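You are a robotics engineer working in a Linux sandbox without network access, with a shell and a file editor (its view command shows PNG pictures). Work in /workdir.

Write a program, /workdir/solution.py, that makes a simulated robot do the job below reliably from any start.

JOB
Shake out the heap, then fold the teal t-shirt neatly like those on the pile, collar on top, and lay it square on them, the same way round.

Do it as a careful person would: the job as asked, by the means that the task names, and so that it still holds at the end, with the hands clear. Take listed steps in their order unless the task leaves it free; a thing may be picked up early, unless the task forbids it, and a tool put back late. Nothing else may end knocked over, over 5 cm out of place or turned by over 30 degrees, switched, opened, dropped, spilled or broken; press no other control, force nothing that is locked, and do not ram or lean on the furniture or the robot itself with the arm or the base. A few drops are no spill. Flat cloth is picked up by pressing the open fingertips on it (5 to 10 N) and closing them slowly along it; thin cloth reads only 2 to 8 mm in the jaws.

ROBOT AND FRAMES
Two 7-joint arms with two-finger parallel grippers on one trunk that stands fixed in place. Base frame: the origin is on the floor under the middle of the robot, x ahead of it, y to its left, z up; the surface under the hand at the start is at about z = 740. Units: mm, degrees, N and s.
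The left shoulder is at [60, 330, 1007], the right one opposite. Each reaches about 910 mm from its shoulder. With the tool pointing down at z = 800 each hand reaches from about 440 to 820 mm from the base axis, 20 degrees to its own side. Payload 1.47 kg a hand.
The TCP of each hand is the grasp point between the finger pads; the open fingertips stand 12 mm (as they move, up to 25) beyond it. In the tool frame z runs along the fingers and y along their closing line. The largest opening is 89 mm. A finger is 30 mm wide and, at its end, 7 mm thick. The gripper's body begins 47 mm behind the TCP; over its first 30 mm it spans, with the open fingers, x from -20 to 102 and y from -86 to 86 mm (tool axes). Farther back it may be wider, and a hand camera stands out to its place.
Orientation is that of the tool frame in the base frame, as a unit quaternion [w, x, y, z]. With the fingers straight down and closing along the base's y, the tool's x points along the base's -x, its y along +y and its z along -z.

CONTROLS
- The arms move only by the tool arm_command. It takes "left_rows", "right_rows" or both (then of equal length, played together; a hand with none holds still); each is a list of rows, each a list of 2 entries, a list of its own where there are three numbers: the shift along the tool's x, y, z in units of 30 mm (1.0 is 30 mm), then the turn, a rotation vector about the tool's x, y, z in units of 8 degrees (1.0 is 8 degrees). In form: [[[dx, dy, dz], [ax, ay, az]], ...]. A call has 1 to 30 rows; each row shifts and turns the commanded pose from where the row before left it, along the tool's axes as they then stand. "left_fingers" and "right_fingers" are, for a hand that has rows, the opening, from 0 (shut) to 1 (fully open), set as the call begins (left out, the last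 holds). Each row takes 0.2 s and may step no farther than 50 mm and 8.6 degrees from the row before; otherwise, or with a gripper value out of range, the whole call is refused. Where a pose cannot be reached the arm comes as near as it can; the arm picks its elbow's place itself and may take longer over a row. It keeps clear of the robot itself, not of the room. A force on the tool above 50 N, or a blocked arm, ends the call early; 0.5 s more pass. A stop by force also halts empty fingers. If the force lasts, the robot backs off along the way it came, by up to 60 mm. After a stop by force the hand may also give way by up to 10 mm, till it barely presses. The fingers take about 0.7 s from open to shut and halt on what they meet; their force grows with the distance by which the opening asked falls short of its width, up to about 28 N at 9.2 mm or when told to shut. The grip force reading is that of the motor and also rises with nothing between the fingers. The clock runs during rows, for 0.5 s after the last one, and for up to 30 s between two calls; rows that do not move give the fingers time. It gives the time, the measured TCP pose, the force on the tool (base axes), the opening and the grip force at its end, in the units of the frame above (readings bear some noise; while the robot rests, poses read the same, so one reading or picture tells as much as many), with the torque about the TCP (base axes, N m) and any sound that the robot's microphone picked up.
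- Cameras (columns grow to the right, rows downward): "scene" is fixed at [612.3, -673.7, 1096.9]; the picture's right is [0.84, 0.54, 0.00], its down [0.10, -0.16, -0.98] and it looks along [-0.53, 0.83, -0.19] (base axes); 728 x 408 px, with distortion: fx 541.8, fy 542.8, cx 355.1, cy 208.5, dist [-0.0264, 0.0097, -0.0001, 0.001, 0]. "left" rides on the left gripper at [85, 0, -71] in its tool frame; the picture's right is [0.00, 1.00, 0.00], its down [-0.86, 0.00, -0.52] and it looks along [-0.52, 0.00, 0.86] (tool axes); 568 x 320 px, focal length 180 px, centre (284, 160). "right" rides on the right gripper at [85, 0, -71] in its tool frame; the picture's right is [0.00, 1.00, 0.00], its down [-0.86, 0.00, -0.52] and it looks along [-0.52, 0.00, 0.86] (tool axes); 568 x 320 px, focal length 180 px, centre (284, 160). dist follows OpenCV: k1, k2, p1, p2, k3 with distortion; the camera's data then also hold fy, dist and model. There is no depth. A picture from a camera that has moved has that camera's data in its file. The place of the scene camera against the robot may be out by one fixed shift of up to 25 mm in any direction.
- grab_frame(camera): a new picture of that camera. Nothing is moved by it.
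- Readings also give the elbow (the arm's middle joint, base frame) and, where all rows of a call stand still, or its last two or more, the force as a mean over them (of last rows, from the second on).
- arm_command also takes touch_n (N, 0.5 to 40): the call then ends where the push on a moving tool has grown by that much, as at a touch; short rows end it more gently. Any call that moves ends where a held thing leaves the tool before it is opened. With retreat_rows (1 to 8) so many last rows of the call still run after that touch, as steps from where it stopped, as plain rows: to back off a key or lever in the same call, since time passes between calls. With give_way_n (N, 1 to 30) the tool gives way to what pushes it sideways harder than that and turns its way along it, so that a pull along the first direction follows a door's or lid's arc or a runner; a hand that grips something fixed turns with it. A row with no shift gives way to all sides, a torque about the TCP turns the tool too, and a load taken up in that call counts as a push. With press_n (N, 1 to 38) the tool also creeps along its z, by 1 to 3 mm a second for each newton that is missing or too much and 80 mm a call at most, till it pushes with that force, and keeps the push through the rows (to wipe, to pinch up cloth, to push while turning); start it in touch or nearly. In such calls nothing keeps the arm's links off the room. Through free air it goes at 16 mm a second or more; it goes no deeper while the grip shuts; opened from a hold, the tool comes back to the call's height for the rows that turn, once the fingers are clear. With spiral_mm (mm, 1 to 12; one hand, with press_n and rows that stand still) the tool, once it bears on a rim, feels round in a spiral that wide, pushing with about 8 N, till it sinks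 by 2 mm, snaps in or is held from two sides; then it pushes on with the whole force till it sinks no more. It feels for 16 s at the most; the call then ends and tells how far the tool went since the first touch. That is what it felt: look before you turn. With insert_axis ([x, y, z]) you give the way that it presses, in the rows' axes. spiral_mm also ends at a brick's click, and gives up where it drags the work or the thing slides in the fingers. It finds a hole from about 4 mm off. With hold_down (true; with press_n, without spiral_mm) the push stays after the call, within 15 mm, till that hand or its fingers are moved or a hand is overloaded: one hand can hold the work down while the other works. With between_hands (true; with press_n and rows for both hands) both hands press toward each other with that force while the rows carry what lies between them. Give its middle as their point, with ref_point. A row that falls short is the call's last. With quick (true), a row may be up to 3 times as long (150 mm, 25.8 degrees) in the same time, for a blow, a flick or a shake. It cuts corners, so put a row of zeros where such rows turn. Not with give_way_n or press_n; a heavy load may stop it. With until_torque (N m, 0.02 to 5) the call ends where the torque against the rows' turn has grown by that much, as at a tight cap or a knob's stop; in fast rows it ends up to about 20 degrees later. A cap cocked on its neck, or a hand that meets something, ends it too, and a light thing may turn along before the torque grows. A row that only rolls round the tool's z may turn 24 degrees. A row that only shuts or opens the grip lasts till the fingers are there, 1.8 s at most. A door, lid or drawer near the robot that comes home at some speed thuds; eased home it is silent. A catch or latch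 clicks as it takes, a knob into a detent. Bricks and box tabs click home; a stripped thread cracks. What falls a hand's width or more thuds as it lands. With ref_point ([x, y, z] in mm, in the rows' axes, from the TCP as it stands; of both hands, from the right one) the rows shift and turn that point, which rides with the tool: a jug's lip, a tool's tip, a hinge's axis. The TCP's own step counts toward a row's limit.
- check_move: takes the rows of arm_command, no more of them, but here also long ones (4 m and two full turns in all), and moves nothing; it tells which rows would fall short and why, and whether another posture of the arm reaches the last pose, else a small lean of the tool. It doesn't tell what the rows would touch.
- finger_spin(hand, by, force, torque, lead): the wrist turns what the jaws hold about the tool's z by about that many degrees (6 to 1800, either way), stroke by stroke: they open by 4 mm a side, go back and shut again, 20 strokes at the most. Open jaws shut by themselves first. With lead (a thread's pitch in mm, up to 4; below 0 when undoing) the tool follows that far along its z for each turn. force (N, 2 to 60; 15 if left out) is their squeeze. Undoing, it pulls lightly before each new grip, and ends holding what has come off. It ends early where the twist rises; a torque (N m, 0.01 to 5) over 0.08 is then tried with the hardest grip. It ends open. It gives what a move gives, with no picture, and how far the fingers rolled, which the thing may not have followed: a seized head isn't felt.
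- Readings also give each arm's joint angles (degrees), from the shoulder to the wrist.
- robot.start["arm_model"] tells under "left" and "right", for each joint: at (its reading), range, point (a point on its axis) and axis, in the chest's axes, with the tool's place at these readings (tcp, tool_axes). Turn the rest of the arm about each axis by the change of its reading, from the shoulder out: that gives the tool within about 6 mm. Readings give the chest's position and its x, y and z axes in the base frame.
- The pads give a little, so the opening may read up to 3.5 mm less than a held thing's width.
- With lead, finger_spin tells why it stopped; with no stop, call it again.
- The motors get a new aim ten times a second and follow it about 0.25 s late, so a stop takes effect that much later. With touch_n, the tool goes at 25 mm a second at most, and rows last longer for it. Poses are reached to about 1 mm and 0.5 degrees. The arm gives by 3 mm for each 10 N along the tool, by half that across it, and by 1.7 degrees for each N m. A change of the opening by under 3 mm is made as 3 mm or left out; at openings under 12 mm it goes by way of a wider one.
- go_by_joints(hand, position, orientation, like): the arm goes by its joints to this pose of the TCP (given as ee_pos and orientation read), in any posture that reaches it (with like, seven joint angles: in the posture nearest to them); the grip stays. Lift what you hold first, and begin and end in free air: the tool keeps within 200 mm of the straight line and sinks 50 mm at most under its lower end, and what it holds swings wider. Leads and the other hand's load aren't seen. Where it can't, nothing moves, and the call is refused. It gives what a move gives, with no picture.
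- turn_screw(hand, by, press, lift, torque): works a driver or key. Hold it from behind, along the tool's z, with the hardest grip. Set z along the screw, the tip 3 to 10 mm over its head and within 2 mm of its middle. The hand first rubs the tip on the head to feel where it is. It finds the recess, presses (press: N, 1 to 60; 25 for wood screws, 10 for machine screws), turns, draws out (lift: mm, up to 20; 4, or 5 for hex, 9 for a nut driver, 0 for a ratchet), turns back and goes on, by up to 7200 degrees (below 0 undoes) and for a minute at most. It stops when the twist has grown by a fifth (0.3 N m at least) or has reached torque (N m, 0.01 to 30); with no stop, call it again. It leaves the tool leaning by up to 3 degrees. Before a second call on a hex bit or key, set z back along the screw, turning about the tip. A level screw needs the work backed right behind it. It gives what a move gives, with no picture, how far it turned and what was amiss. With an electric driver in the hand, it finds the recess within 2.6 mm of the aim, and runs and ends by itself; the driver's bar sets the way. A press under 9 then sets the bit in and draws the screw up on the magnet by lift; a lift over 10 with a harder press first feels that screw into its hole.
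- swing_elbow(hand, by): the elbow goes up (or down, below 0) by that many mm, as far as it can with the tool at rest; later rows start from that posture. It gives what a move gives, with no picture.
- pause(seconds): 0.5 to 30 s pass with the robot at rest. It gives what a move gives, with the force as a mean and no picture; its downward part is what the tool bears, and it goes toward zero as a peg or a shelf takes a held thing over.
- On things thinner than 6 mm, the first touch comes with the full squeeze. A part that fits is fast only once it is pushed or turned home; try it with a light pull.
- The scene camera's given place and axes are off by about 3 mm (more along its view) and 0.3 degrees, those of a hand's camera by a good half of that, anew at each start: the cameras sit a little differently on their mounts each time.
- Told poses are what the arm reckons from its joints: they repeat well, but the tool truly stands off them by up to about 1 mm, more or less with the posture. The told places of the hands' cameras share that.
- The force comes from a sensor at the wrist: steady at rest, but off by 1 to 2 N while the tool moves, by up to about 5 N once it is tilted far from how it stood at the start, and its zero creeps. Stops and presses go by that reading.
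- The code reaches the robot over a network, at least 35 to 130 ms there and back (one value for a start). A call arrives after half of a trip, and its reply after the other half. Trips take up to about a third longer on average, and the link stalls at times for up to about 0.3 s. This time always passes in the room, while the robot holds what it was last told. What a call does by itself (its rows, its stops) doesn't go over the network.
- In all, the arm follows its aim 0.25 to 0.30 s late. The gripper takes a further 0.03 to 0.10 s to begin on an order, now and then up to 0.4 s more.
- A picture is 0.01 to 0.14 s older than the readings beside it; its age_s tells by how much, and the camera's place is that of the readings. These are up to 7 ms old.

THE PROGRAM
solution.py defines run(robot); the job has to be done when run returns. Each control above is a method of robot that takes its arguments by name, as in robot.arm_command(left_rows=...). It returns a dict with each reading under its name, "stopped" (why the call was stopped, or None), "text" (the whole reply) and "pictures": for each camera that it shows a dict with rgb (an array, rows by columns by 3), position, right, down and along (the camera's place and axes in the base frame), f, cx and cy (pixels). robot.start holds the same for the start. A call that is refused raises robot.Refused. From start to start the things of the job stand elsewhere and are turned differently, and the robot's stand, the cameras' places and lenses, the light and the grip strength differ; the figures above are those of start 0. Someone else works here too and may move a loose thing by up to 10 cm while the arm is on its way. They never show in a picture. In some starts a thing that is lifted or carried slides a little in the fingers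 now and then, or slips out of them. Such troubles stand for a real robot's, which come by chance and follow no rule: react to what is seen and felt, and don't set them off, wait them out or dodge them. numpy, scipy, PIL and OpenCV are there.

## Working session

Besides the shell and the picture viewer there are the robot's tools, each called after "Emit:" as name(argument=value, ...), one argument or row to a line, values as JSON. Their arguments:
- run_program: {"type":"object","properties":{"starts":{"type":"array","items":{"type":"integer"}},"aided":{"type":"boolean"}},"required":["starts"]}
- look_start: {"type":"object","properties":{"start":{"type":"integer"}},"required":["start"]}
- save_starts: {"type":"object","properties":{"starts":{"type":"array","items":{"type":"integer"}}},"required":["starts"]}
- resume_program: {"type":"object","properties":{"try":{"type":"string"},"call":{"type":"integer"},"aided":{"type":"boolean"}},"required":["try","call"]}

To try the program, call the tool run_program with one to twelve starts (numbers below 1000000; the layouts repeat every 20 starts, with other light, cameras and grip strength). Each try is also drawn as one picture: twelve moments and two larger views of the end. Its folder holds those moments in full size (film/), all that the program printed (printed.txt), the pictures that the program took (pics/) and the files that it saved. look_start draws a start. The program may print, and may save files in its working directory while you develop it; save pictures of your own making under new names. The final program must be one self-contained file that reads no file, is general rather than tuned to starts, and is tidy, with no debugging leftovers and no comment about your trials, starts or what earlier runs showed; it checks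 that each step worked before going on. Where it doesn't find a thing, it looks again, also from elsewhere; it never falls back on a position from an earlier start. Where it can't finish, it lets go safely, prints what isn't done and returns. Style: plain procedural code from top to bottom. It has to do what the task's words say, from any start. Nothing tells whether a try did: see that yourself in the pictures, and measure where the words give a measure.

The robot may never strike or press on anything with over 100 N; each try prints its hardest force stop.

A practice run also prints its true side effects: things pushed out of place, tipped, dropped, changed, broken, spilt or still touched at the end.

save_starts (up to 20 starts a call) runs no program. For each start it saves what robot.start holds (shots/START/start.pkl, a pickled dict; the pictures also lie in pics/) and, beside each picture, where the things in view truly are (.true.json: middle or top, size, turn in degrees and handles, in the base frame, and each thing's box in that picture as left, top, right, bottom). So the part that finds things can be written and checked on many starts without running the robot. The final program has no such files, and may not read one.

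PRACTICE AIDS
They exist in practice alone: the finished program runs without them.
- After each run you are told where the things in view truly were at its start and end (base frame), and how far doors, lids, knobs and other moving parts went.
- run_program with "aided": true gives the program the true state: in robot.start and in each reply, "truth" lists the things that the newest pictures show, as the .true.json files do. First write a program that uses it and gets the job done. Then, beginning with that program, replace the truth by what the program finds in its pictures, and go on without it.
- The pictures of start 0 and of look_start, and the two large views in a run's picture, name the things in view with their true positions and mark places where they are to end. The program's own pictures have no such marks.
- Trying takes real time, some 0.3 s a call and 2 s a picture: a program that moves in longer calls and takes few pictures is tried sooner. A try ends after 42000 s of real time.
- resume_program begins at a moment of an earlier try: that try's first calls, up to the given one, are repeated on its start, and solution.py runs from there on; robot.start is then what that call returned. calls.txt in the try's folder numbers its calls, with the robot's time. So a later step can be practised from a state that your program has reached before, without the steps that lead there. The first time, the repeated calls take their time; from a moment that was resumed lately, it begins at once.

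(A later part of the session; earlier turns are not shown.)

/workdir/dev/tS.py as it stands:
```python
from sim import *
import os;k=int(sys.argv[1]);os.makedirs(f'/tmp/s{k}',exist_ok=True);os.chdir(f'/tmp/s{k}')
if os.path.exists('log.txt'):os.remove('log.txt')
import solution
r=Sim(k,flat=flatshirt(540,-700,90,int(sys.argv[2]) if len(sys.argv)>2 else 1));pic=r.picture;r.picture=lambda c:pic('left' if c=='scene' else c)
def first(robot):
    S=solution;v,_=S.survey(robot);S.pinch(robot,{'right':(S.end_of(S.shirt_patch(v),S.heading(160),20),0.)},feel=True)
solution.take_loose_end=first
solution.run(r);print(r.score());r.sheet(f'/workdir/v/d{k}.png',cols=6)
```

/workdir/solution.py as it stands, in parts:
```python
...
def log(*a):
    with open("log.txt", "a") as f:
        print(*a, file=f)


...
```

```bash
cd /workdir; cat dev/p2.py; cat dev/hook.py; cat dev/vary.py; cat dev/tZ.py; cat dev/b.sh
```

```text
def end_of(patch, direction, inset=28.0):
    """A place just inside the end of the patch that lies farthest in that direction."""
    depth = patch @ direction[:2]
    end = patch[depth > depth.max() - 6.0].mean(axis=0)
    inward = patch[np.linalg.norm(patch - end, axis=1) < 2.2 * inset].mean(axis=0) - end
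    return spot(*(end + inward / max(np.linalg.norm(inward), 1e-6) * inset))


def extent(view, place, direction):
    """How far from place the cloth goes on in that direction."""
    steps = np.arange(0.0, 600.0, CELL)
    cells = ((place[:2] + np.outer(steps, direction[:2]) - [MAP_X, MAP_Y]) / CELL).astype(np.float32)
    values = cv2.remap(view, cells[None, :, 1], cells[None, :, 0], cv2.INTER_NEAREST)[0]
    return float(steps[np.argmax(values <= 0)])


# ----------------------------------------------------------------- looking

PILE_LENGTH, PILE_WIDTH = 372.0, 286.0
PILE_SHAPE = outline([(170, 77), (143, 137), (-175, 137), (-175, -137), (143, -137), (170, -77), (152, 0), (170, 77)])
# The shirt's own frame starts between the tips of its collar and heads away from its hem.
COLLAR_SHAPE = outline([(-60, -200), (-20, -105), (3, -77), (-11, -50), (-16, 0), (-11, 50), (3, 77), (-20, 105), (-60, 200)])
SIDES_SHAPE = outline([(-310, 228), (-470, 228)], [(-470, -228), (-310, -228)])
PRINT_ALONG = -171.0


def find_pile(shots):
    """Keep the pose of the pile's top shirt, heading toward its collar, whenever it is seen well."""
    view, _ = top_view(shots, PILE_HEIGHT)
    if "pile" in state:
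        fits = [fit_outline(view, PILE_SHAPE, state["pile"], 120.0, 24.0)]
    else:
        wide = cv2.distanceTransform((view > 0).astype(np.uint8), cv2.DIST_L2, 5) * CELL > 105.0
        fits = [fit_outline(view, PILE_SHAPE, (*patch.mean(axis=0), turn), 90.0, 87.0)
                for patch in blobs(wide)[:3] for turn in (0.0, 180.0)]
    pose, match = max(fits, key=lambda fit: fit[1], default=(None, 0.0))
    note("pile", pose, match)
    if match > 0.45:
        state["pile"] = np.array([pose[0], pose[1], wrap(pose[2])])


def shirt_view(shots):
    """Maps of the loose shirt and its print, with the pile blanked out."""
    view, white = top_view(shots)
    local = np.abs(in_frame(map_points(), state["pile"]))
    on_pile = (local[..., 0] < PILE_LENGTH / 2 + 35) & (local[..., 1] < PILE_WIDTH / 2 + 25)
    view = np.where(on_pile, np.minimum(view, 0), view)
    return view, white & (view > 0)


def shirt_patch(view):
    patches = blobs(view > 0)
    require(patches and len(patches[0]) > 300, "the shirt is not in sight")
    return patches[0]


def pose_by_print(white, expected):
    """The shirt's pose as its print tells it, heading as nearly as expected as can be; None if no print shows."""
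    words = blobs(cv2.dilate(white.astype(np.uint8), np.ones((9, 9), np.uint8)))
    if not words or len(words[0]) < 450:
        return None
    middle = words[0].mean(axis=0)
    line = np.linalg.svd(words[0] - middle, full_matrices=False)[2][0]
    turn = expected + (bearing(line) - expected) % 180.0 - 90.0
    return np.array([*(middle - heading(turn)[:2] * PRINT_ALONG), turn])


def find_collar(view, white, expected):
    """The shirt's pose if its print is up and its collar and shoulders lie free, else None."""
    guess = pose_by_print(white, expected)
    if guess is None:
        note("collar", None)
        return None
    collar, match = fit_outline(view, COLLAR_SHAPE, guess, 20.0, 6.0)
    note("collar", guess, collar, match)
    return collar if match > 0.6 and abs(collar[2] - expected) < 30.0 else None


def lookout(hand):
    return aim(hand, spot(440, 190, 470), 0.0, 15.0) if hand == "left" else aim(hand, spot(460, -330, 485), 0.0, 17.0)


def overhead(place, height, yaw):
    """A target from which the hand's camera looks down on that place."""
    return spot(*place[:2], height) - heading(yaw) * 57.0, yaw, heading(yaw) * 15.0


def go_to_lookout(robot, hand):
    """Go there by the joints, into the upright posture that keeps the elbow off the wall."""
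    tip, yaw, lean = lookout(hand)
    axes = tool_axes(yaw, lean)
    x, y, z, w = Rotation.from_matrix(axes).as_quat().tolist()
    turn = abs(bearing(tip - SHOULDER[hand]))
    try:
        remember(robot.go_by_joints(hand=hand, position=(tip - TIP * axes[:, 2]).tolist(), orientation=[w, x, y, z],
                                    like=[turn, -21, 0, 98, 0, 88, turn]))
    except robot.Refused:
        note("refused", hand)
        move(robot, [({hand: lookout(hand)}, 60)])


def survey(robot):
    """Draw both hands off the cloth and map the table with their cameras."""
    low = [hand for hand in HANDS if stance(hand)[0][2] < TABLE + 180.0]
    if low:
        move(robot, [(shifted(low, UP * 130.0), 60)])
    if min(state[hand + "_opening"] for hand in HANDS) < 80.0:
        move(robot, [({}, 1)], {hand: 1.0 for hand in HANDS})
    for hand in HANDS:
        go_to_lookout(robot, hand)
    shots = shoot(robot, HANDS)
    find_pile(shots[:1])
    require("pile" in state, "the pile is not in sight")
    return shirt_view(shots)


# ------------------------------------------------------------- shaking out

def take_loose_end(robot):
    """Pinch the part of the heap that sticks out most, with the right hand."""
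    middle = shirt_patch(survey(robot)[0]).mean(axis=0)
    move(robot, [({"right": overhead(np.clip(middle, [400.0, -600.0], [650.0, -80.0]), 380.0, 0.0)}, 100)])
    patch = shirt_patch(shirt_view(shoot(robot, ["right"]))[0])
    middle = spot(*patch.mean(axis=0))
    ends = [end_of(patch, heading(angle), 20.0) for angle in range(0, 360, 15)]
    ends = [end for end in ends if 215.0 < np.linalg.norm((end - SHOULDER["right"])[:2]) < 790.0 and end[0] > 195.0
            and all(np.linalg.norm(end - tried) > 50.0 for tried in state["missed"])]
    place = max(ends, key=lambda end: np.linalg.norm(end - middle), default=middle)
    note("end", place, middle)
    outward = bearing(place - SHOULDER["right"])
    state["missed"].append(place)
    pinch(robot, {"right": (place, outward + np.clip(wrap(bearing(place - middle) - outward), -80.0, 80.0))}, feel=True)
    state["missed"].clear()


def hang_and_trail(robot):
    """Shake the shirt from the right hand and trail it onto the table; gives the corner that hung lowest."""
    top = aim("right", spot(430, -70, 900))
    dip = (top[0] - UP * 125.0,) + top[1:]
    legs = [(shifted(["right"], UP * 120.0), 60), ({"right": aim("right", spot(450, -230, 520))}, 100), ({"right": top}, 100)]
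    legs += 2 * [({"right": dip}, 140), ({}, 1), ({"right": top}, 140), ({}, 1)]
    carry(robot, ["right"], legs + [({}, 3)])
    note("hang")
    watch = (spot(400, -70, 330), -80.0, heading(-80.0) * 38.0)
    move(robot, [({"right": aim("right", spot(430, -90, 820))}, 60), ({"right": aim("right", spot(430, -380, 610))}, 65),
                 ({"right": aim("right", spot(430, -660, 290)), "left": watch}, 70)])
    require(holding(["right"]), "the cloth left the fingers")
    return end_of(shirt_patch(shirt_view(shoot(robot, ["left"]))[0]), heading(90.0))


def lay_diagonal(robot, corner):
    """Take the corner with the left hand, stretch the shirt and trail it onto the table toward the robot."""
    yaws = (-60.0, -45.0)
    pinch(robot, {"left": (corner, yaws[0])})
    carry(robot, HANDS, [(shifted(HANDS, UP * 110.0), 60), (pair(spot(560, -200, 560), 90.0, 640.0, yaws), 90)])
    span = min(tauten(robot, 830.0), 780.0)
    note("span", span)
    y = 180.0 - span / 2.0
    start, touch, low, lower, last = (pair(spot(x, y, height), 90.0, span, yaws)
                                      for x, height in ((775, 515), (775, 485), (385, 110), (220, 40), (215, 22)))
    lower["left"] = last["left"] = (spot(325, 160, 105), yaws[0], heading(150.0) * 15.0)
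    carry(robot, HANDS, [(start, 70), ({}, 3), (touch, 45), (low, 55), (lower, 45), (last, 20)])
    release(robot, HANDS)


def shake_out(robot):
    """Hang the shirt by a sleeve and lay it out, till it lies print up with its shoulders free; gives its pose."""
    if not holding(["right"]):
        take_loose_end(robot)
    for _ in range(5):
        corner = hang_and_trail(robot)
        note("corner", corner)
        if np.linalg.norm((corner - SHOULDER["left"])[:2]) < 810.0:
            lay_diagonal(robot, corner)
            view, white = survey(robot)
            collar = find_collar(view, white, -42.0)
            if collar is not None:
                return view, collar
            corner = end_of(shirt_patch(view), heading(0.0), 24.0)
        else:
            release(robot, ["right"])
            survey(robot)
        pinch(robot, {"right": (corner, bearing(corner - SHOULDER["right"]))})
    raise Setback("the shirt does not come open")


# ----------------------------------------------------------------- folding

FOLDED_LENGTH = 362.0
WORK_Y = -335.0
GRIP_U = 185.0
LOWER = 80.0
LAYERS = 0.45
Z_PATH = [(85.0, 493.0), (-150.0, 265.0), (-65.0, 205.0), (50.0, 100.0), (118.0, 30.0)]


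def lay_flat(robot, view, collar):
    """Hang the shirt by both shoulders and lay it print up, collar away from the robot; gives its pose."""
    forward = heading(collar[2])
    places = [at_pose(collar, -130.0, left) for left in (GRIP_U, -GRIP_U)]
    places = [place + forward * np.clip(extent(view, place, forward) - 27.0, 30.0, 75.0) for place in places]
    pinch(robot, {hand: (place, collar[2]) for hand, place in zip(HANDS, places)})
    turn, middle = collar[2], (places[0] + places[1]) / 2.0
    span = np.linalg.norm(places[0] - places[1]) - 30.0
    yaws = np.array([stance(hand)[1] for hand in HANDS])
    drop = -in_frame(middle[:2], collar)[0]
    depth, near_x = 665.0 - drop - 10.0, 215.0 + (LOWER > 200) * 85.0
    way = ((middle + [0, 20, 110], 0.0), (spot(480, WORK_Y - 20, 400), 0.6), (spot(440, WORK_Y, depth + 110), 1.0))
    legs = [(pair(place, 90.0 + turn * (1 - done), span, yaws - turn * done), 70) for place, done in way]
    yaws = yaws - turn
    legs += [(pair(spot(near_x + LOWER, WORK_Y, depth + 30), 90.0, span, yaws), 45), ({}, 4)]
    carry(robot, HANDS, legs)
    note("hang")
    upper = depth - LOWER
    path = [(near_x + LOWER, depth), (near_x, upper), (near_x + 90, upper - 55), (near_x + upper - 50, 90), (near_x + upper + 5, 25)]
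    carry(robot, HANDS, [(pair(spot(x, WORK_Y, height), 90.0, span, yaws), 48) for x, height in path])
    release(robot, HANDS)
    view, white = survey(robot)
    guess = np.array([near_x + upper + drop, WORK_Y, 0.0])
    if LOWER > 200:
        return view, white, guess
    pose, match = fit_outline(view, SIDES_SHAPE, guess, 40.0, 9.0)
    printed = pose_by_print(white, 0.0)
    note("flat", guess, pose, match, printed)
    require(match > 0.3 and printed is not None, "the shirt does not lie flat")
    return view, white, np.array([*at_pose(pose, in_frame(printed[:2], pose)[0], 0.0)[:2], pose[2]])


def fold_across(robot, view, collar):
    """Lift the shirt by its middle and trail it onto the table, the lower half under the upper."""
    middle, left = at_pose(collar, -FOLDED_LENGTH, 0.0), heading(collar[2] + 90.0)
    places = [middle + way * np.clip(extent(view, middle, way) - 28.0, 165.0, 205.0) for way in (left, -left)]
    pinch(robot, {hand: (place, collar[2] - 90.0) for hand, place in zip(HANDS, places)})
    span, middle = np.linalg.norm(places[0] - places[1]) - 4.0, (places[0] + places[1]) / 2.0
    note("across", collar, span)
    yaws, fold_x = (-90.0, -90.0), 305.0
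    far_x = fold_x + FOLDED_LENGTH + 45.0
    lifted, start, touch, low, lower, last = (pair(spot(x, WORK_Y, height), 90.0, span, yaws) for x, height in (
        (middle[0] + 60.0, 380.0), (far_x, 375.0), (far_x, 345.0), (fold_x + 110.0, 85.0), (fold_x + 8.0, 30.0), (fold_x, 16.0)))
    carry(robot, HANDS, [(pair(middle + UP * 100.0, collar[2] + 90.0, span, yaws), 50), (lifted, 70), (start, 50), ({}, 4)])
    note("hang")
    carry(robot, HANDS, [(touch, 45), (low, 48), (lower, 40), (last, 20)])
    release(robot, HANDS)
    return (*survey(robot), np.array([fold_x + FOLDED_LENGTH - 12.0, WORK_Y, 0.0]))


def measure_halved(view, white, guess):
    """The pose of the shirt that is folded across, and its length at its left fold line."""
    collar = find_collar(view, white, 0.0)
    if collar is None:
        collar = pose_by_print(white, 0.0)
    require(collar is not None, "the first fold is crooked")
    lengths = [250.0 + extent(view, at_pose(collar, -250.0, left), heading(collar[2] + 180.0)) for left in (140.0, 0.0, -140.0)]
    note("halved", guess, collar, lengths)
    return collar, lengths[0]


def side_pair(pose, along, left, height, span):
    """Targets on a line along the pose, the left hand toward the collar; both lean away from the wall."""
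    far, near = (at_pose(pose, along + side * span / 2.0, left, height) for side in (1, -1))
    tip, yaw, lean = aim("left", far, pose[2])
    return {"left": (tip, yaw, lean + heading(90.0) * np.clip((far[1] - 365.0) * 0.5, 0.0, 25.0)),
            "right": aim("right", near, pose[2] + 180.0, np.clip(near[1] * 0.14, 0.0, 42.0))}


def fold_sides_onto_pile(robot, collar, length):
    """Hang the shirt by its left fold line and lay it on the pile, so that both sides go under."""
    ends = (-92.0, 34.0 - length)
    pinch(robot, {"left": (at_pose(collar, ends[0], 146.0), collar[2]),
                  "right": (at_pose(collar, ends[1], 146.0), collar[2] + 180.0)}, LAYERS)
    span, middle, pile = ends[0] - ends[1] - 3.0, np.mean(ends), state["pile"]
    along = middle + length / 2.0
    carry(robot, HANDS, [(side_pair(collar, middle, 76.0, 200.0, span), 70), (side_pair(collar, middle, 146.0, 560.0, span), 70)])
    note("hang")
    carry(robot, HANDS, [(side_pair(pile, along, Z_PATH[0][0], PILE_HEIGHT + 520.0, span), 48), ({}, 5)])
    note("hang")
    carry(robot, HANDS, [(side_pair(pile, along, left, PILE_HEIGHT + height, span), 40) for left, height in Z_PATH[:2]])
    note("hang")
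    carry(robot, HANDS, [(side_pair(pile, along, left, PILE_HEIGHT + height, span), 40) for left, height in Z_PATH[2:]])
    note("hang")
    release(robot, HANDS)
    move(robot, [(shifted(HANDS, UP * 80.0), 40), (side_pair(pile, along, -100.0, 250.0, span), 80)])
    move(robot, [({"right": aim("right", spot(380, -120, 300))}, 110)])
    move(robot, [({"right": lookout("right"), "left": overhead(pile, 330.0, pile[2])}, 110)], {hand: 1.0 for hand in HANDS})
    shoot(robot, HANDS)
    note("laid", pile)
    note("hang")


# -------------------------------------------------------------------- job

def clear_left_hand(robot):
    """After a setback: leave the shirt in the right hand, or else on the free part of the table."""
    if holding(["left"]) and not holding(["right"]):
        move(robot, [({"right": aim("right", spot(330, -620, 450))}, 80)])
        move(robot, [({"left": aim("left", spot(450, 50, 750))}, 70), ({"left": aim("left", spot(450, -80, 750))}, 70),
                     ({"left": aim("left", spot(420, -280, 100))}, 70)])
    release(robot, ["left"])
    if holding(["right"]):
        move(robot, [({"right": aim("right", spot(450, -330, max(stance("right")[0][2] - TABLE, 300.0)))}, 80)])
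        move(robot, [(shifted(["left"], UP * 90.0), 60)], {"left": 1.0})
        go_to_lookout(robot, "left")


def run(robot):
    remember(robot.start)
    state["missed"] = []
    for attempt in range(3):
        try:
            if attempt:
                clear_left_hand(robot)
            view, white, collar = lay_flat(robot, *shake_out(robot))
            if LOWER < 200:
                view, white, collar = fold_across(robot, view, collar)
            fold_sides_onto_pile(robot, *measure_halved(view, white, collar))
            return
        except Setback as trouble:
            print("Starting over:", trouble)
            note("setback", str(trouble))


import time, json, sys, traceback
np.set_printoptions(precision=1, suppress=True, linewidth=200)
DEV = {}


class Enough(BaseException):
    pass


def log(*a):
    with open("log.txt", "a") as f:
        print(*a, file=f)


def note(*a):
    if a[0] == "hang":
        if DEV["scene"]:
            DEV["spy"].grab_frame(camera="scene")
        return
    log("NOTE", state.get("t"), *[round(float(x), 2) if isinstance(x, (float, np.floating)) else x for x in a])


class Spy:
    def __init__(s, robot):
        s.r = robot; s.start = robot.start; s.Refused = robot.Refused; s.n = 0; s.t0 = time.time()

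    def __getattr__(s, name):
        def call(**kw):
            who = [f.name for f in traceback.extract_stack()[:-1] if f.name not in ("call", "move", "carry", "run", "main_run", "<module>", "shoot", "note", "<listcomp>")][-2:]
            if (state.get("t") or 0) > (DEV["early"] if "shake_out" in [f.name for f in traceback.extract_stack()] else DEV["late"]):
                raise Enough()
            want = {}
            if name == "arm_command":
                for h in HANDS:
                    if h + "_rows" in kw:
                        p, R = DEV.get("cmd" + h) or measured(h)
                        p, R = measured(h)
                        for d, w in kw[h + "_rows"]:
                            p, R = p + R @ d * 30, R @ Rotation.from_rotvec(np.radians(w) * 8).as_matrix()
                        want[h] = p
            r = getattr(s.r, name)(**kw); s.n += 1
            if name == "grab_frame":
                log(f"#{s.n} pic {kw['camera']}")
                for t in r.get("truth", []):
                    if "lab" in t["name"] and DEV.get("last") != t["own_corners"]:
                        DEV["last"] = t["own_corners"]
                        log("   TRUTH", json.dumps({k: v for k, v in t.items() if k not in ("name", "box")}))
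                return r
            log(f"#{s.n} t={r['t']} w={time.time() - s.t0:.0f} {'/'.join(who)} n={len(kw.get('left_rows') or kw.get('right_rows') or [])}", r["stopped"] or "")
            for h in HANDS:
                if h in want or name != "arm_command":
                    log("    ", h[0], r[h + "_ee_pos"], "err", np.round(np.array(r[h + "_ee_pos"]) - want.get(h, r[h + "_ee_pos"])), "F", r[h + "_contact_force"], "op", r[h + "_opening"], "J", np.round(r[h + "_joint angles"]).astype(int).tolist(), "ey", round(r[h + "_elbow"][1]))
            return r
        return call


main_run = run


def run(robot):
    xs = [385.6, 461.7, 461.9, 387.2, 390.8, 389.2, 518.2, 392.0, 442.7, 387.4, 460.7, 462.1]
    k = int(np.argmin(np.abs(np.array(xs) - robot.start["left_ee_pos"][0])))
    DEV.update(spy=Spy(robot), scene=True, early=105, late=165)
    vary(k)
    try:
        main_run(DEV["spy"])
    except Enough:
        print("time cap")
    except Exception:
        log(traceback.format_exc()); print(traceback.format_exc()[-400:])


def vary(k):
    global LAYERS, GRIP_U, LOWER
    LAYERS = [0.45, 0.6][k % 2]
    GRIP_U, LOWER = {2: (150.0, 293.0), 5: (185.0, 293.0), 6: (150.0, 80.0), 7: (205.0, 80.0), 8: (150.0, 80.0), 10: (205.0, 80.0)}.get(k, (185.0, 80.0))
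    log("vary", k, LAYERS, GRIP_U, LOWER)
from sim import *
import os;os.chdir('/tmp')
import solution as S
S.note=lambda *a:None
def halved(k,B):
    f=f'/tmp/halved{B}.pkl'
    r=Sim(k,flat=flatshirt(150,-335,0),verbose=False,B=B);S.state.clear();S.remember(r.start)
    if os.path.exists(f):r.c.X=np.load(f+'.npy');v,w=S.survey(r)
    else:
        v,w=S.survey(r);v,w,g=S.fold_across(r,v,np.array([815,-335,0.]));np.save(f+'.npy',r.c.X);open(f,'w')
    return r,S.measure_halved(v,w,None)
def section(r,X,pose):
    im=np.full((130,250,3),255,np.uint8);P=r.c.PL;q=X[:,:3]-P[0,:3];a=q@P[1,:3];b=q@P[2,:3];z=X[:,2]-780
    px=lambda b,z:(int(125-b/2),int(108-z/2));cv2.rectangle(im,px(143,0),px(-143,-40),(200,200,200),-1)
    for a0,col in((-120,(255,0,0)),(40,(0,0,255))):
        for t in C.TRI[:,:3]:
            s=a[t]-a0;p=[]
            for i in range(3):
                j=(i+1)%3
                if s[i]*s[j]<0:w=s[i]/(s[i]-s[j]);p.append(px(b[t[i]]*(1-w)+b[t[j]]*w,z[t[i]]*(1-w)+z[t[j]]*w))
            if len(p)==2:cv2.line(im,*p,col,1)
    return im
PATHS=eval(sys.argv[2]);B=float(sys.argv[1]);rows=[]
for path in PATHS:
    r,m=halved(4,B);S.Z_PATH=path;fr=[];tick=r.tick
    def tk(pose):
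        tick(pose);p=pose['left'][0]
        if round(r.t*50)%10==0 and p[1]>0 and p[2]<1030 and r.att['left']:fr.append(r.c.X.copy())
    r.tick=tk;S.fold_sides_onto_pile(r,*m);print(path,r.score())
    n=len(fr);ims=[section(r,fr[int(i*(n-1))],None) for i in(.2,.35,.5,.62,1)]+[section(r,r.c.X,None)]
    ims.append(C.render(r.c.X,None,r.c.PL,130,130,(r.c.PL[0,0]+230,r.c.PL[0,1]+230,3.5))[0]);rows.append(np.hstack(ims))
cv2.imwrite(f'/workdir/v/z{sys.argv[3]}.png',np.vstack(rows)[:,:,::-1])
cd /workdir/dev; cat p1.py p2.py hook.py vary.py > ../solution.py
```

```bash
cd /workdir/dev; nproc; time python tZ.py 1e-5 "[[(85,493),(-150,265),(-65,205),(50,100),(118,30)],[(85,493),(-150,265),(-65,170),(30,55),(125,25)]]" a
```

```text
2
[(85, 493), (-150, 265), (-65, 205), (50, 100), (118, 30)] {'collar': 2, 'fold': 16, 'left': 63, 'right': 10, 'neck': 24, 'up': True, 'top': 55, 'low': -23}
[(85, 493), (-150, 265), (-65, 170), (30, 55), (125, 25)] {'collar': -3, 'fold': 8, 'left': 50, 'right': 1, 'neck': 12, 'up': True, 'top': 46, 'low': -19}
real	0m27.276s
user	0m27.359s
sys	0m0.120s
```

View /workdir/v/za.png

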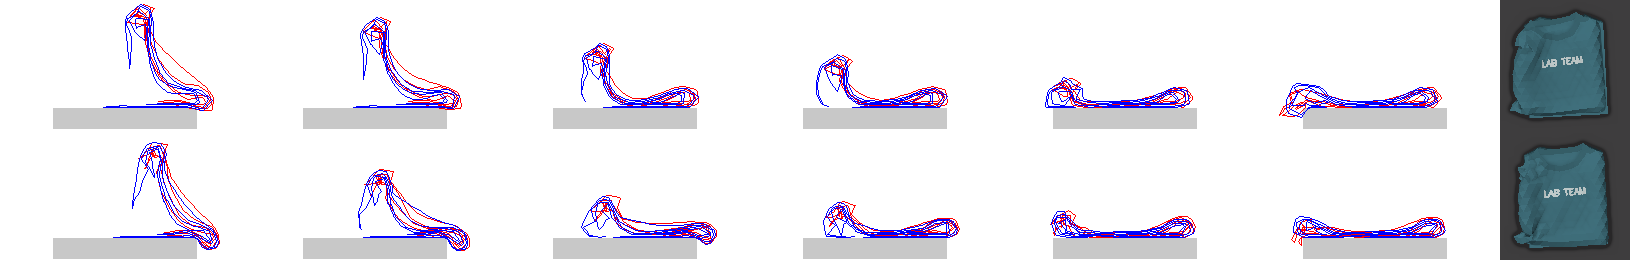

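```bash
cd /workdir/dev; cat > vary.py <<'EOF'


def vary(k):
    global LAYERS, GRIP_U, LOWER, Z_PATH
    LAYERS = [0.45, 0.6][k % 2]
    GRIP_U, LOWER = {2: (150.0, 293.0), 5: (185.0, 293.0), 6: (150.0, 80.0), 7: (205.0, 80.0), 8: (150.0, 80.0), 10: (205.0, 80.0)}.get(k, (185.0, 80.0))
    Z_PATH = [[(85.0, 493.0), (-150.0, 265.0), (-65.0, 205.0), (50.0, 100.0), (118.0, 30.0)],
              [(85.0, 493.0), (-150.0, 265.0), (-65.0, 170.0), (30.0, 55.0), (120.0, 25.0)],
              [(85.0, 493.0), (-140.0, 280.0), (-60.0, 215.0), (60.0, 85.0), (135.0, 25.0)]][k % 3]
    log("vary", k, LAYERS, GRIP_U, LOWER, Z_PATH)
EOF
sh b.sh; cp ../solution.py exp008.py; python -c "import ast;ast.parse(open('/workdir/solution.py').read())"; timeout 300 python tS.py 4 -1 | tail -5
```

```text
   !! call 44 {'arm-arm': -15} {'left': [20.0, 30.0, 5.0, 61.0, -3.0, 83.0, 28.0], 'right': [52.0, 2.0, -4.0, 100.0, 0.0, 69.0, -136.0]}
   !! call 45 {'right j6': -6} {'left': [-1.0, 28.0, -1.0, 102.0, 0.0, 49.0, 1.0], 'right': [63.0, 44.0, -0.0, 99.0, 2.0, -5.0, -122.0]}
   !! call 46 {'right j6': -1} {'left': [-1.0, 28.0, -1.0, 102.0, 0.0, 49.0, 1.0], 'right': [63.0, 44.0, -0.0, 99.0, 2.0, -5.0, -122.0]}
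   !! call 47 {'right j6': -5} {'left': [16.0, 30.0, 5.0, 69.0, -3.0, 82.0, 24.0], 'right': [53.0, 5.0, -2.0, 109.0, 0.0, 51.0, -132.0]}
{'collar': -3, 'fold': -1, 'left': 47, 'right': 5, 'neck': 4, 'up': True, 'top': 41, 'low': -29}
```

Emit:
run_program(
  starts=[0,1,2,3,4,5,6,7,8,9,10,11],
  aided=true,
)

```text
start 0: the program ran to its end; ended at 142 s after 70 calls; force stops 0; side effects: none; picture: runs/008_start0/film.png
truly, at the start (base frame, mm): teal lab t-shirt middle [317.0, -67.0, 784.0], its own corners (two of the hem, then the upper outer ends) [[223.0, -75.0, 744.0], [327.0, -49.0, 742.0], [237.0, -193.0, 752.0], [248.0, -8.0, 741.0]], the middle of its top edge [426.0, -99.0, 745.0], 12% lying open; folded teal t-shirt middle [507.0, 243.0, 769.0], turned -72.0 degrees; folded teal t-shirt middle [518.0, 251.0, 749.0], turned -75.0 degrees
truly, at the end (base frame, mm): teal lab t-shirt middle [421.0, 222.0, 787.0], its own corners (two of the hem, then the upper outer ends) [[318.0, 36.0, 746.0], [332.0, 339.0, 771.0], [485.0, 329.0, 780.0], [549.0, 220.0, 785.0]], the middle of its top edge [664.0, 269.0, 781.0], 32% lying open; folded teal t-shirt middle [507.0, 243.0, 769.0], turned -72.0 degrees; folded teal t-shirt middle [518.0, 251.0, 749.0], turned -75.0 degrees

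start 1: the program ran to its end; ended at 140 s after 70 calls; force stops 0; side effects: none; picture: runs/008_start1/film.png
truly, at the start (base frame, mm): teal lab t-shirt middle [334.0, -112.0, 784.0], its own corners (two of the hem, then the upper outer ends) [[427.0, -104.0, 744.0], [323.0, -131.0, 742.0], [414.0, 13.0, 752.0], [402.0, -172.0, 741.0]], the middle of its top edge [224.0, -81.0, 745.0], 12% lying open; folded teal t-shirt middle [486.0, 238.0, 769.0], turned -90.0 degrees; folded teal t-shirt middle [503.0, 241.0, 749.0], turned -93.0 degrees
truly, at the end (base frame, mm): teal lab t-shirt middle [466.0, 252.0, 793.0], its own corners (two of the hem, then the upper outer ends) [[617.0, 307.0, 781.0], [571.0, 246.0, 788.0], [508.0, 315.0, 782.0], [528.0, 217.0, 791.0]], the middle of its top edge [647.0, 232.0, 781.0], 27% lying open; folded teal t-shirt middle [486.0, 238.0, 769.0], turned -90.0 degrees; folded teal t-shirt middle [503.0, 241.0, 749.0], turned -93.0 degrees

start 2: the program ran to its end; ended at 105 s after 39 calls; force stops 0; side effects: lab tee is still touched; picture: runs/008_start2/film.png
truly, at the start (base frame, mm): teal lab t-shirt middle [334.0, -112.0, 784.0], its own corners (two of the hem, then the upper outer ends) [[427.0, -104.0, 744.0], [323.0, -131.0, 742.0], [414.0, 13.0, 752.0], [402.0, -172.0, 741.0]], the middle of its top edge [224.0, -81.0, 745.0], 12% lying open; folded teal t-shirt middle [527.0, 200.0, 769.0], turned -82.0 degrees; folded teal t-shirt middle [541.0, 214.0, 749.0], turned -85.0 degrees
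truly, at the end (base frame, mm): teal lab t-shirt middle [407.0, -211.0, 760.0], its own corners (two of the hem, then the upper outer ends) [[539.0, -310.0, 759.0], [224.0, -615.0, 752.0], [679.0, -391.0, 744.0], [320.0, 175.0, 845.0]], the middle of its top edge [594.0, -28.0, 742.0], 63% lying open; folded teal t-shirt middle [527.0, 200.0, 769.0], turned -82.0 degrees; folded teal t-shirt middle [541.0, 214.0, 749.0], turned -85.0 degrees
time cap

start 3: the program ran to its end; ended at 105 s after 48 calls; force stops 0; side effects: lab tee is still touched; picture: runs/008_start3/film.png
truly, at the start (base frame, mm): teal lab t-shirt middle [317.0, -67.0, 784.0], its own corners (two of the hem, then the upper outer ends) [[223.0, -75.0, 744.0], [327.0, -49.0, 742.0], [237.0, -193.0, 752.0], [248.0, -8.0, 741.0]], the middle of its top edge [426.0, -99.0, 745.0], 12% lying open; folded teal t-shirt middle [489.0, 261.0, 769.0], turned -74.0 degrees; folded teal t-shirt middle [501.0, 271.0, 749.0], turned -77.0 degrees
truly, at the end (base frame, mm): teal lab t-shirt middle [391.0, -204.0, 748.0], its own corners (two of the hem, then the upper outer ends) [[533.0, -312.0, 753.0], [207.0, -580.0, 743.0], [656.0, -394.0, 742.0], [296.0, 192.0, 745.0]], the middle of its top edge [566.0, -28.0, 742.0], 60% lying open
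time cap

start 4: the program ran to its end; ended at 139 s after 70 calls; force stops 0; side effects: none; picture: runs/008_start4/film.png
truly, at the start (base frame, mm): teal lab t-shirt middle [333.0, -112.0, 784.0], its own corners (two of the hem, then the upper outer ends) [[427.0, -104.0, 744.0], [323.0, -131.0, 742.0], [414.0, 13.0, 752.0], [402.0, -172.0, 741.0]], the middle of its top edge [224.0, -81.0, 745.0], 12% lying open; folded teal t-shirt middle [553.0, 220.0, 769.0], turned -87.0 degrees; folded teal t-shirt middle [568.0, 227.0, 749.0], turned -90.0 degrees
truly, at the end (base frame, mm): teal lab t-shirt middle [527.0, 233.0, 795.0], its own corners (two of the hem, then the upper outer ends) [[611.0, 308.0, 800.0], [620.0, 251.0, 786.0], [566.0, 283.0, 780.0], [598.0, 249.0, 800.0]], the middle of its top edge [714.0, 209.0, 781.0], 26% lying open; folded teal t-shirt middle [553.0, 220.0, 769.0], turned -87.0 degrees; folded teal t-shirt middle [568.0, 227.0, 749.0], turned -90.0 degrees

start 5: the program ran to its end; ended at 112 s after 57 calls; force stops 0; side effects: none; picture: runs/008_start5/film.png
truly, at the start (base frame, mm): teal lab t-shirt middle [334.0, -112.0, 784.0], its own corners (two of the hem, then the upper outer ends) [[427.0, -104.0, 744.0], [323.0, -131.0, 742.0], [414.0, 13.0, 752.0], [402.0, -172.0, 741.0]], the middle of its top edge [224.0, -81.0, 745.0], 12% lying open; folded teal t-shirt middle [535.0, 242.0, 769.0], turned -105.0 degrees; folded teal t-shirt middle [550.0, 248.0, 749.0], turned -108.0 degrees
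truly, at the end (base frame, mm): teal lab t-shirt middle [531.0, 279.0, 793.0], its own corners (two of the hem, then the upper outer ends) [[671.0, 267.0, 791.0], [582.0, 205.0, 790.0], [579.0, 296.0, 780.0], [531.0, 387.0, 788.0]], the middle of its top edge [680.0, 206.0, 781.0], 27% lying open; folded teal t-shirt middle [535.0, 242.0, 769.0], turned -105.0 degrees; folded teal t-shirt middle [550.0, 248.0, 749.0], turned -108.0 degrees

start 6: the program ran to its end; ended at 147 s after 70 calls; force stops 0; side effects: none; picture: runs/008_start6/film.png
truly, at the start (base frame, mm): teal lab t-shirt middle [333.0, -112.0, 784.0], its own corners (two of the hem, then the upper outer ends) [[427.0, -104.0, 744.0], [323.0, -131.0, 742.0], [414.0, 13.0, 752.0], [402.0, -172.0, 741.0]], the middle of its top edge [224.0, -81.0, 745.0], 12% lying open; folded teal t-shirt middle [509.0, 212.0, 769.0], turned -100.0 degrees; folded teal t-shirt middle [524.0, 213.0, 749.0], turned -102.0 degrees
truly, at the end (base frame, mm): teal lab t-shirt middle [439.0, 241.0, 794.0], its own corners (two of the hem, then the upper outer ends) [[238.0, 193.0, 742.0], [406.0, 363.0, 781.0], [555.0, 281.0, 780.0], [542.0, 208.0, 789.0]], the middle of its top edge [662.0, 162.0, 781.0], 29% lying open; folded teal t-shirt middle [509.0, 212.0, 769.0], turned -100.0 degrees; folded teal t-shirt middle [524.0, 213.0, 749.0], turned -102.0 degrees

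start 7: the program ran to its end; ended at 147 s after 70 calls; force stops 0; side effects: none; picture: runs/008_start7/film.png
truly, at the start (base frame, mm): teal lab t-shirt middle [334.0, -112.0, 784.0], its own corners (two of the hem, then the upper outer ends) [[427.0, -104.0, 744.0], [323.0, -131.0, 742.0], [414.0, 13.0, 752.0], [402.0, -172.0, 741.0]], the middle of its top edge [224.0, -81.0, 745.0], 12% lying open; folded teal t-shirt middle [535.0, 224.0, 769.0], turned -82.0 degrees
truly, at the end (base frame, mm): teal lab t-shirt middle [502.0, 227.0, 792.0], its own corners (two of the hem, then the upper outer ends) [[629.0, 319.0, 782.0], [531.0, 245.0, 787.0], [540.0, 290.0, 780.0], [618.0, 244.0, 790.0]], the middle of its top edge [706.0, 233.0, 781.0], 31% lying open; folded teal t-shirt middle [535.0, 224.0, 769.0], turned -82.0 degrees; folded teal t-shirt middle [549.0, 239.0, 749.0], turned -84.0 degrees

start 8: the program ran to its end; ended at 105 s after 48 calls; force stops 0; side effects: lab tee is still touched; picture: runs/008_start8/film.png
truly, at the start (base frame, mm): teal lab t-shirt middle [317.0, -67.0, 784.0], its own corners (two of the hem, then the upper outer ends) [[223.0, -75.0, 744.0], [327.0, -49.0, 742.0], [237.0, -193.0, 752.0], [248.0, -8.0, 741.0]], the middle of its top edge [426.0, -99.0, 745.0], 12% lying open; folded teal t-shirt middle [474.0, 264.0, 769.0], turned -76.0 degrees; folded teal t-shirt middle [487.0, 276.0, 749.0], turned -79.0 degrees
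truly, at the end (base frame, mm): teal lab t-shirt middle [391.0, -214.0, 747.0], its own corners (two of the hem, then the upper outer ends) [[525.0, -306.0, 747.0], [220.0, -599.0, 742.0], [663.0, -403.0, 750.0], [301.0, 169.0, 765.0]], the middle of its top edge [588.0, -37.0, 742.0], 64% lying open
time cap

start 9: the program ran to its end; ended at 144 s after 66 calls; force stops 0; side effects: lab tee is still touched; picture: runs/008_start9/film.png
truly, at the start (base frame, mm): teal lab t-shirt middle [334.0, -112.0, 784.0], its own corners (two of the hem, then the upper outer ends) [[427.0, -104.0, 744.0], [323.0, -131.0, 742.0], [414.0, 13.0, 752.0], [402.0, -172.0, 741.0]], the middle of its top edge [224.0, -81.0, 745.0], 12% lying open; folded teal t-shirt middle [429.0, 264.0, 769.0], turned -101.0 degrees; folded teal t-shirt middle [444.0, 267.0, 749.0], turned -104.0 degrees
truly, at the end (base frame, mm): teal lab t-shirt middle [437.0, -291.0, 847.0], its own corners (two of the hem, then the upper outer ends) [[408.0, -399.0, 794.0], [539.0, -175.0, 752.0], [533.0, -91.0, 742.0], [477.0, -375.0, 819.0]], the middle of its top edge [446.0, -400.0, 742.0], 18% lying open
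Starting over: stopped in row 9 (left hand): the arm was blocked (forearm on something outside); the commanded pose is now the measured one
time cap

start 10: the program ran to its end; ended at 155 s after 70 calls; force stops 0; side effects: none; picture: runs/008_start10/film.png
truly, at the start (base frame, mm): teal lab t-shirt middle [333.0, -112.0, 784.0], its own corners (two of the hem, then the upper outer ends) [[427.0, -104.0, 744.0], [323.0, -131.0, 742.0], [414.0, 13.0, 752.0], [402.0, -172.0, 741.0]], the middle of its top edge [224.0, -81.0, 745.0], 12% lying open; folded teal t-shirt middle [552.0, 215.0, 769.0], turned -80.0 degrees; folded teal t-shirt middle [566.0, 230.0, 749.0], turned -83.0 degrees
truly, at the end (base frame, mm): teal lab t-shirt middle [490.0, 211.0, 794.0], its own corners (two of the hem, then the upper outer ends) [[415.0, 167.0, 795.0], [486.0, 288.0, 794.0], [536.0, 283.0, 780.0], [638.0, 266.0, 780.0]], the middle of its top edge [698.0, 215.0, 781.0], 29% lying open; folded teal t-shirt middle [552.0, 215.0, 769.0], turned -80.0 degrees; folded teal t-shirt middle [566.0, 230.0, 749.0], turned -83.0 degrees

start 11: the program ran to its end; ended at 146 s after 70 calls; force stops 0; side effects: none; picture: runs/008_start11/film.png
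truly, at the start (base frame, mm): teal lab t-shirt middle [334.0, -112.0, 784.0], its own corners (two of the hem, then the upper outer ends) [[427.0, -104.0, 744.0], [323.0, -131.0, 742.0], [414.0, 13.0, 752.0], [402.0, -172.0, 741.0]], the middle of its top edge [224.0, -81.0, 745.0], 12% lying open; folded teal t-shirt middle [546.0, 251.0, 769.0], turned -85.0 degrees; folded teal t-shirt middle [561.0, 262.0, 749.0], turned -88.0 degrees
truly, at the end (base frame, mm): teal lab t-shirt middle [522.0, 277.0, 792.0], its own corners (two of the hem, then the upper outer ends) [[641.0, 370.0, 787.0], [614.0, 279.0, 784.0], [600.0, 341.0, 780.0], [574.0, 249.0, 794.0]], the middle of its top edge [715.0, 283.0, 781.0], 30% lying open; folded teal t-shirt middle [546.0, 251.0, 769.0], turned -85.0 degrees; folded teal t-shirt middle [561.0, 262.0, 749.0], turned -88.0 degrees
```

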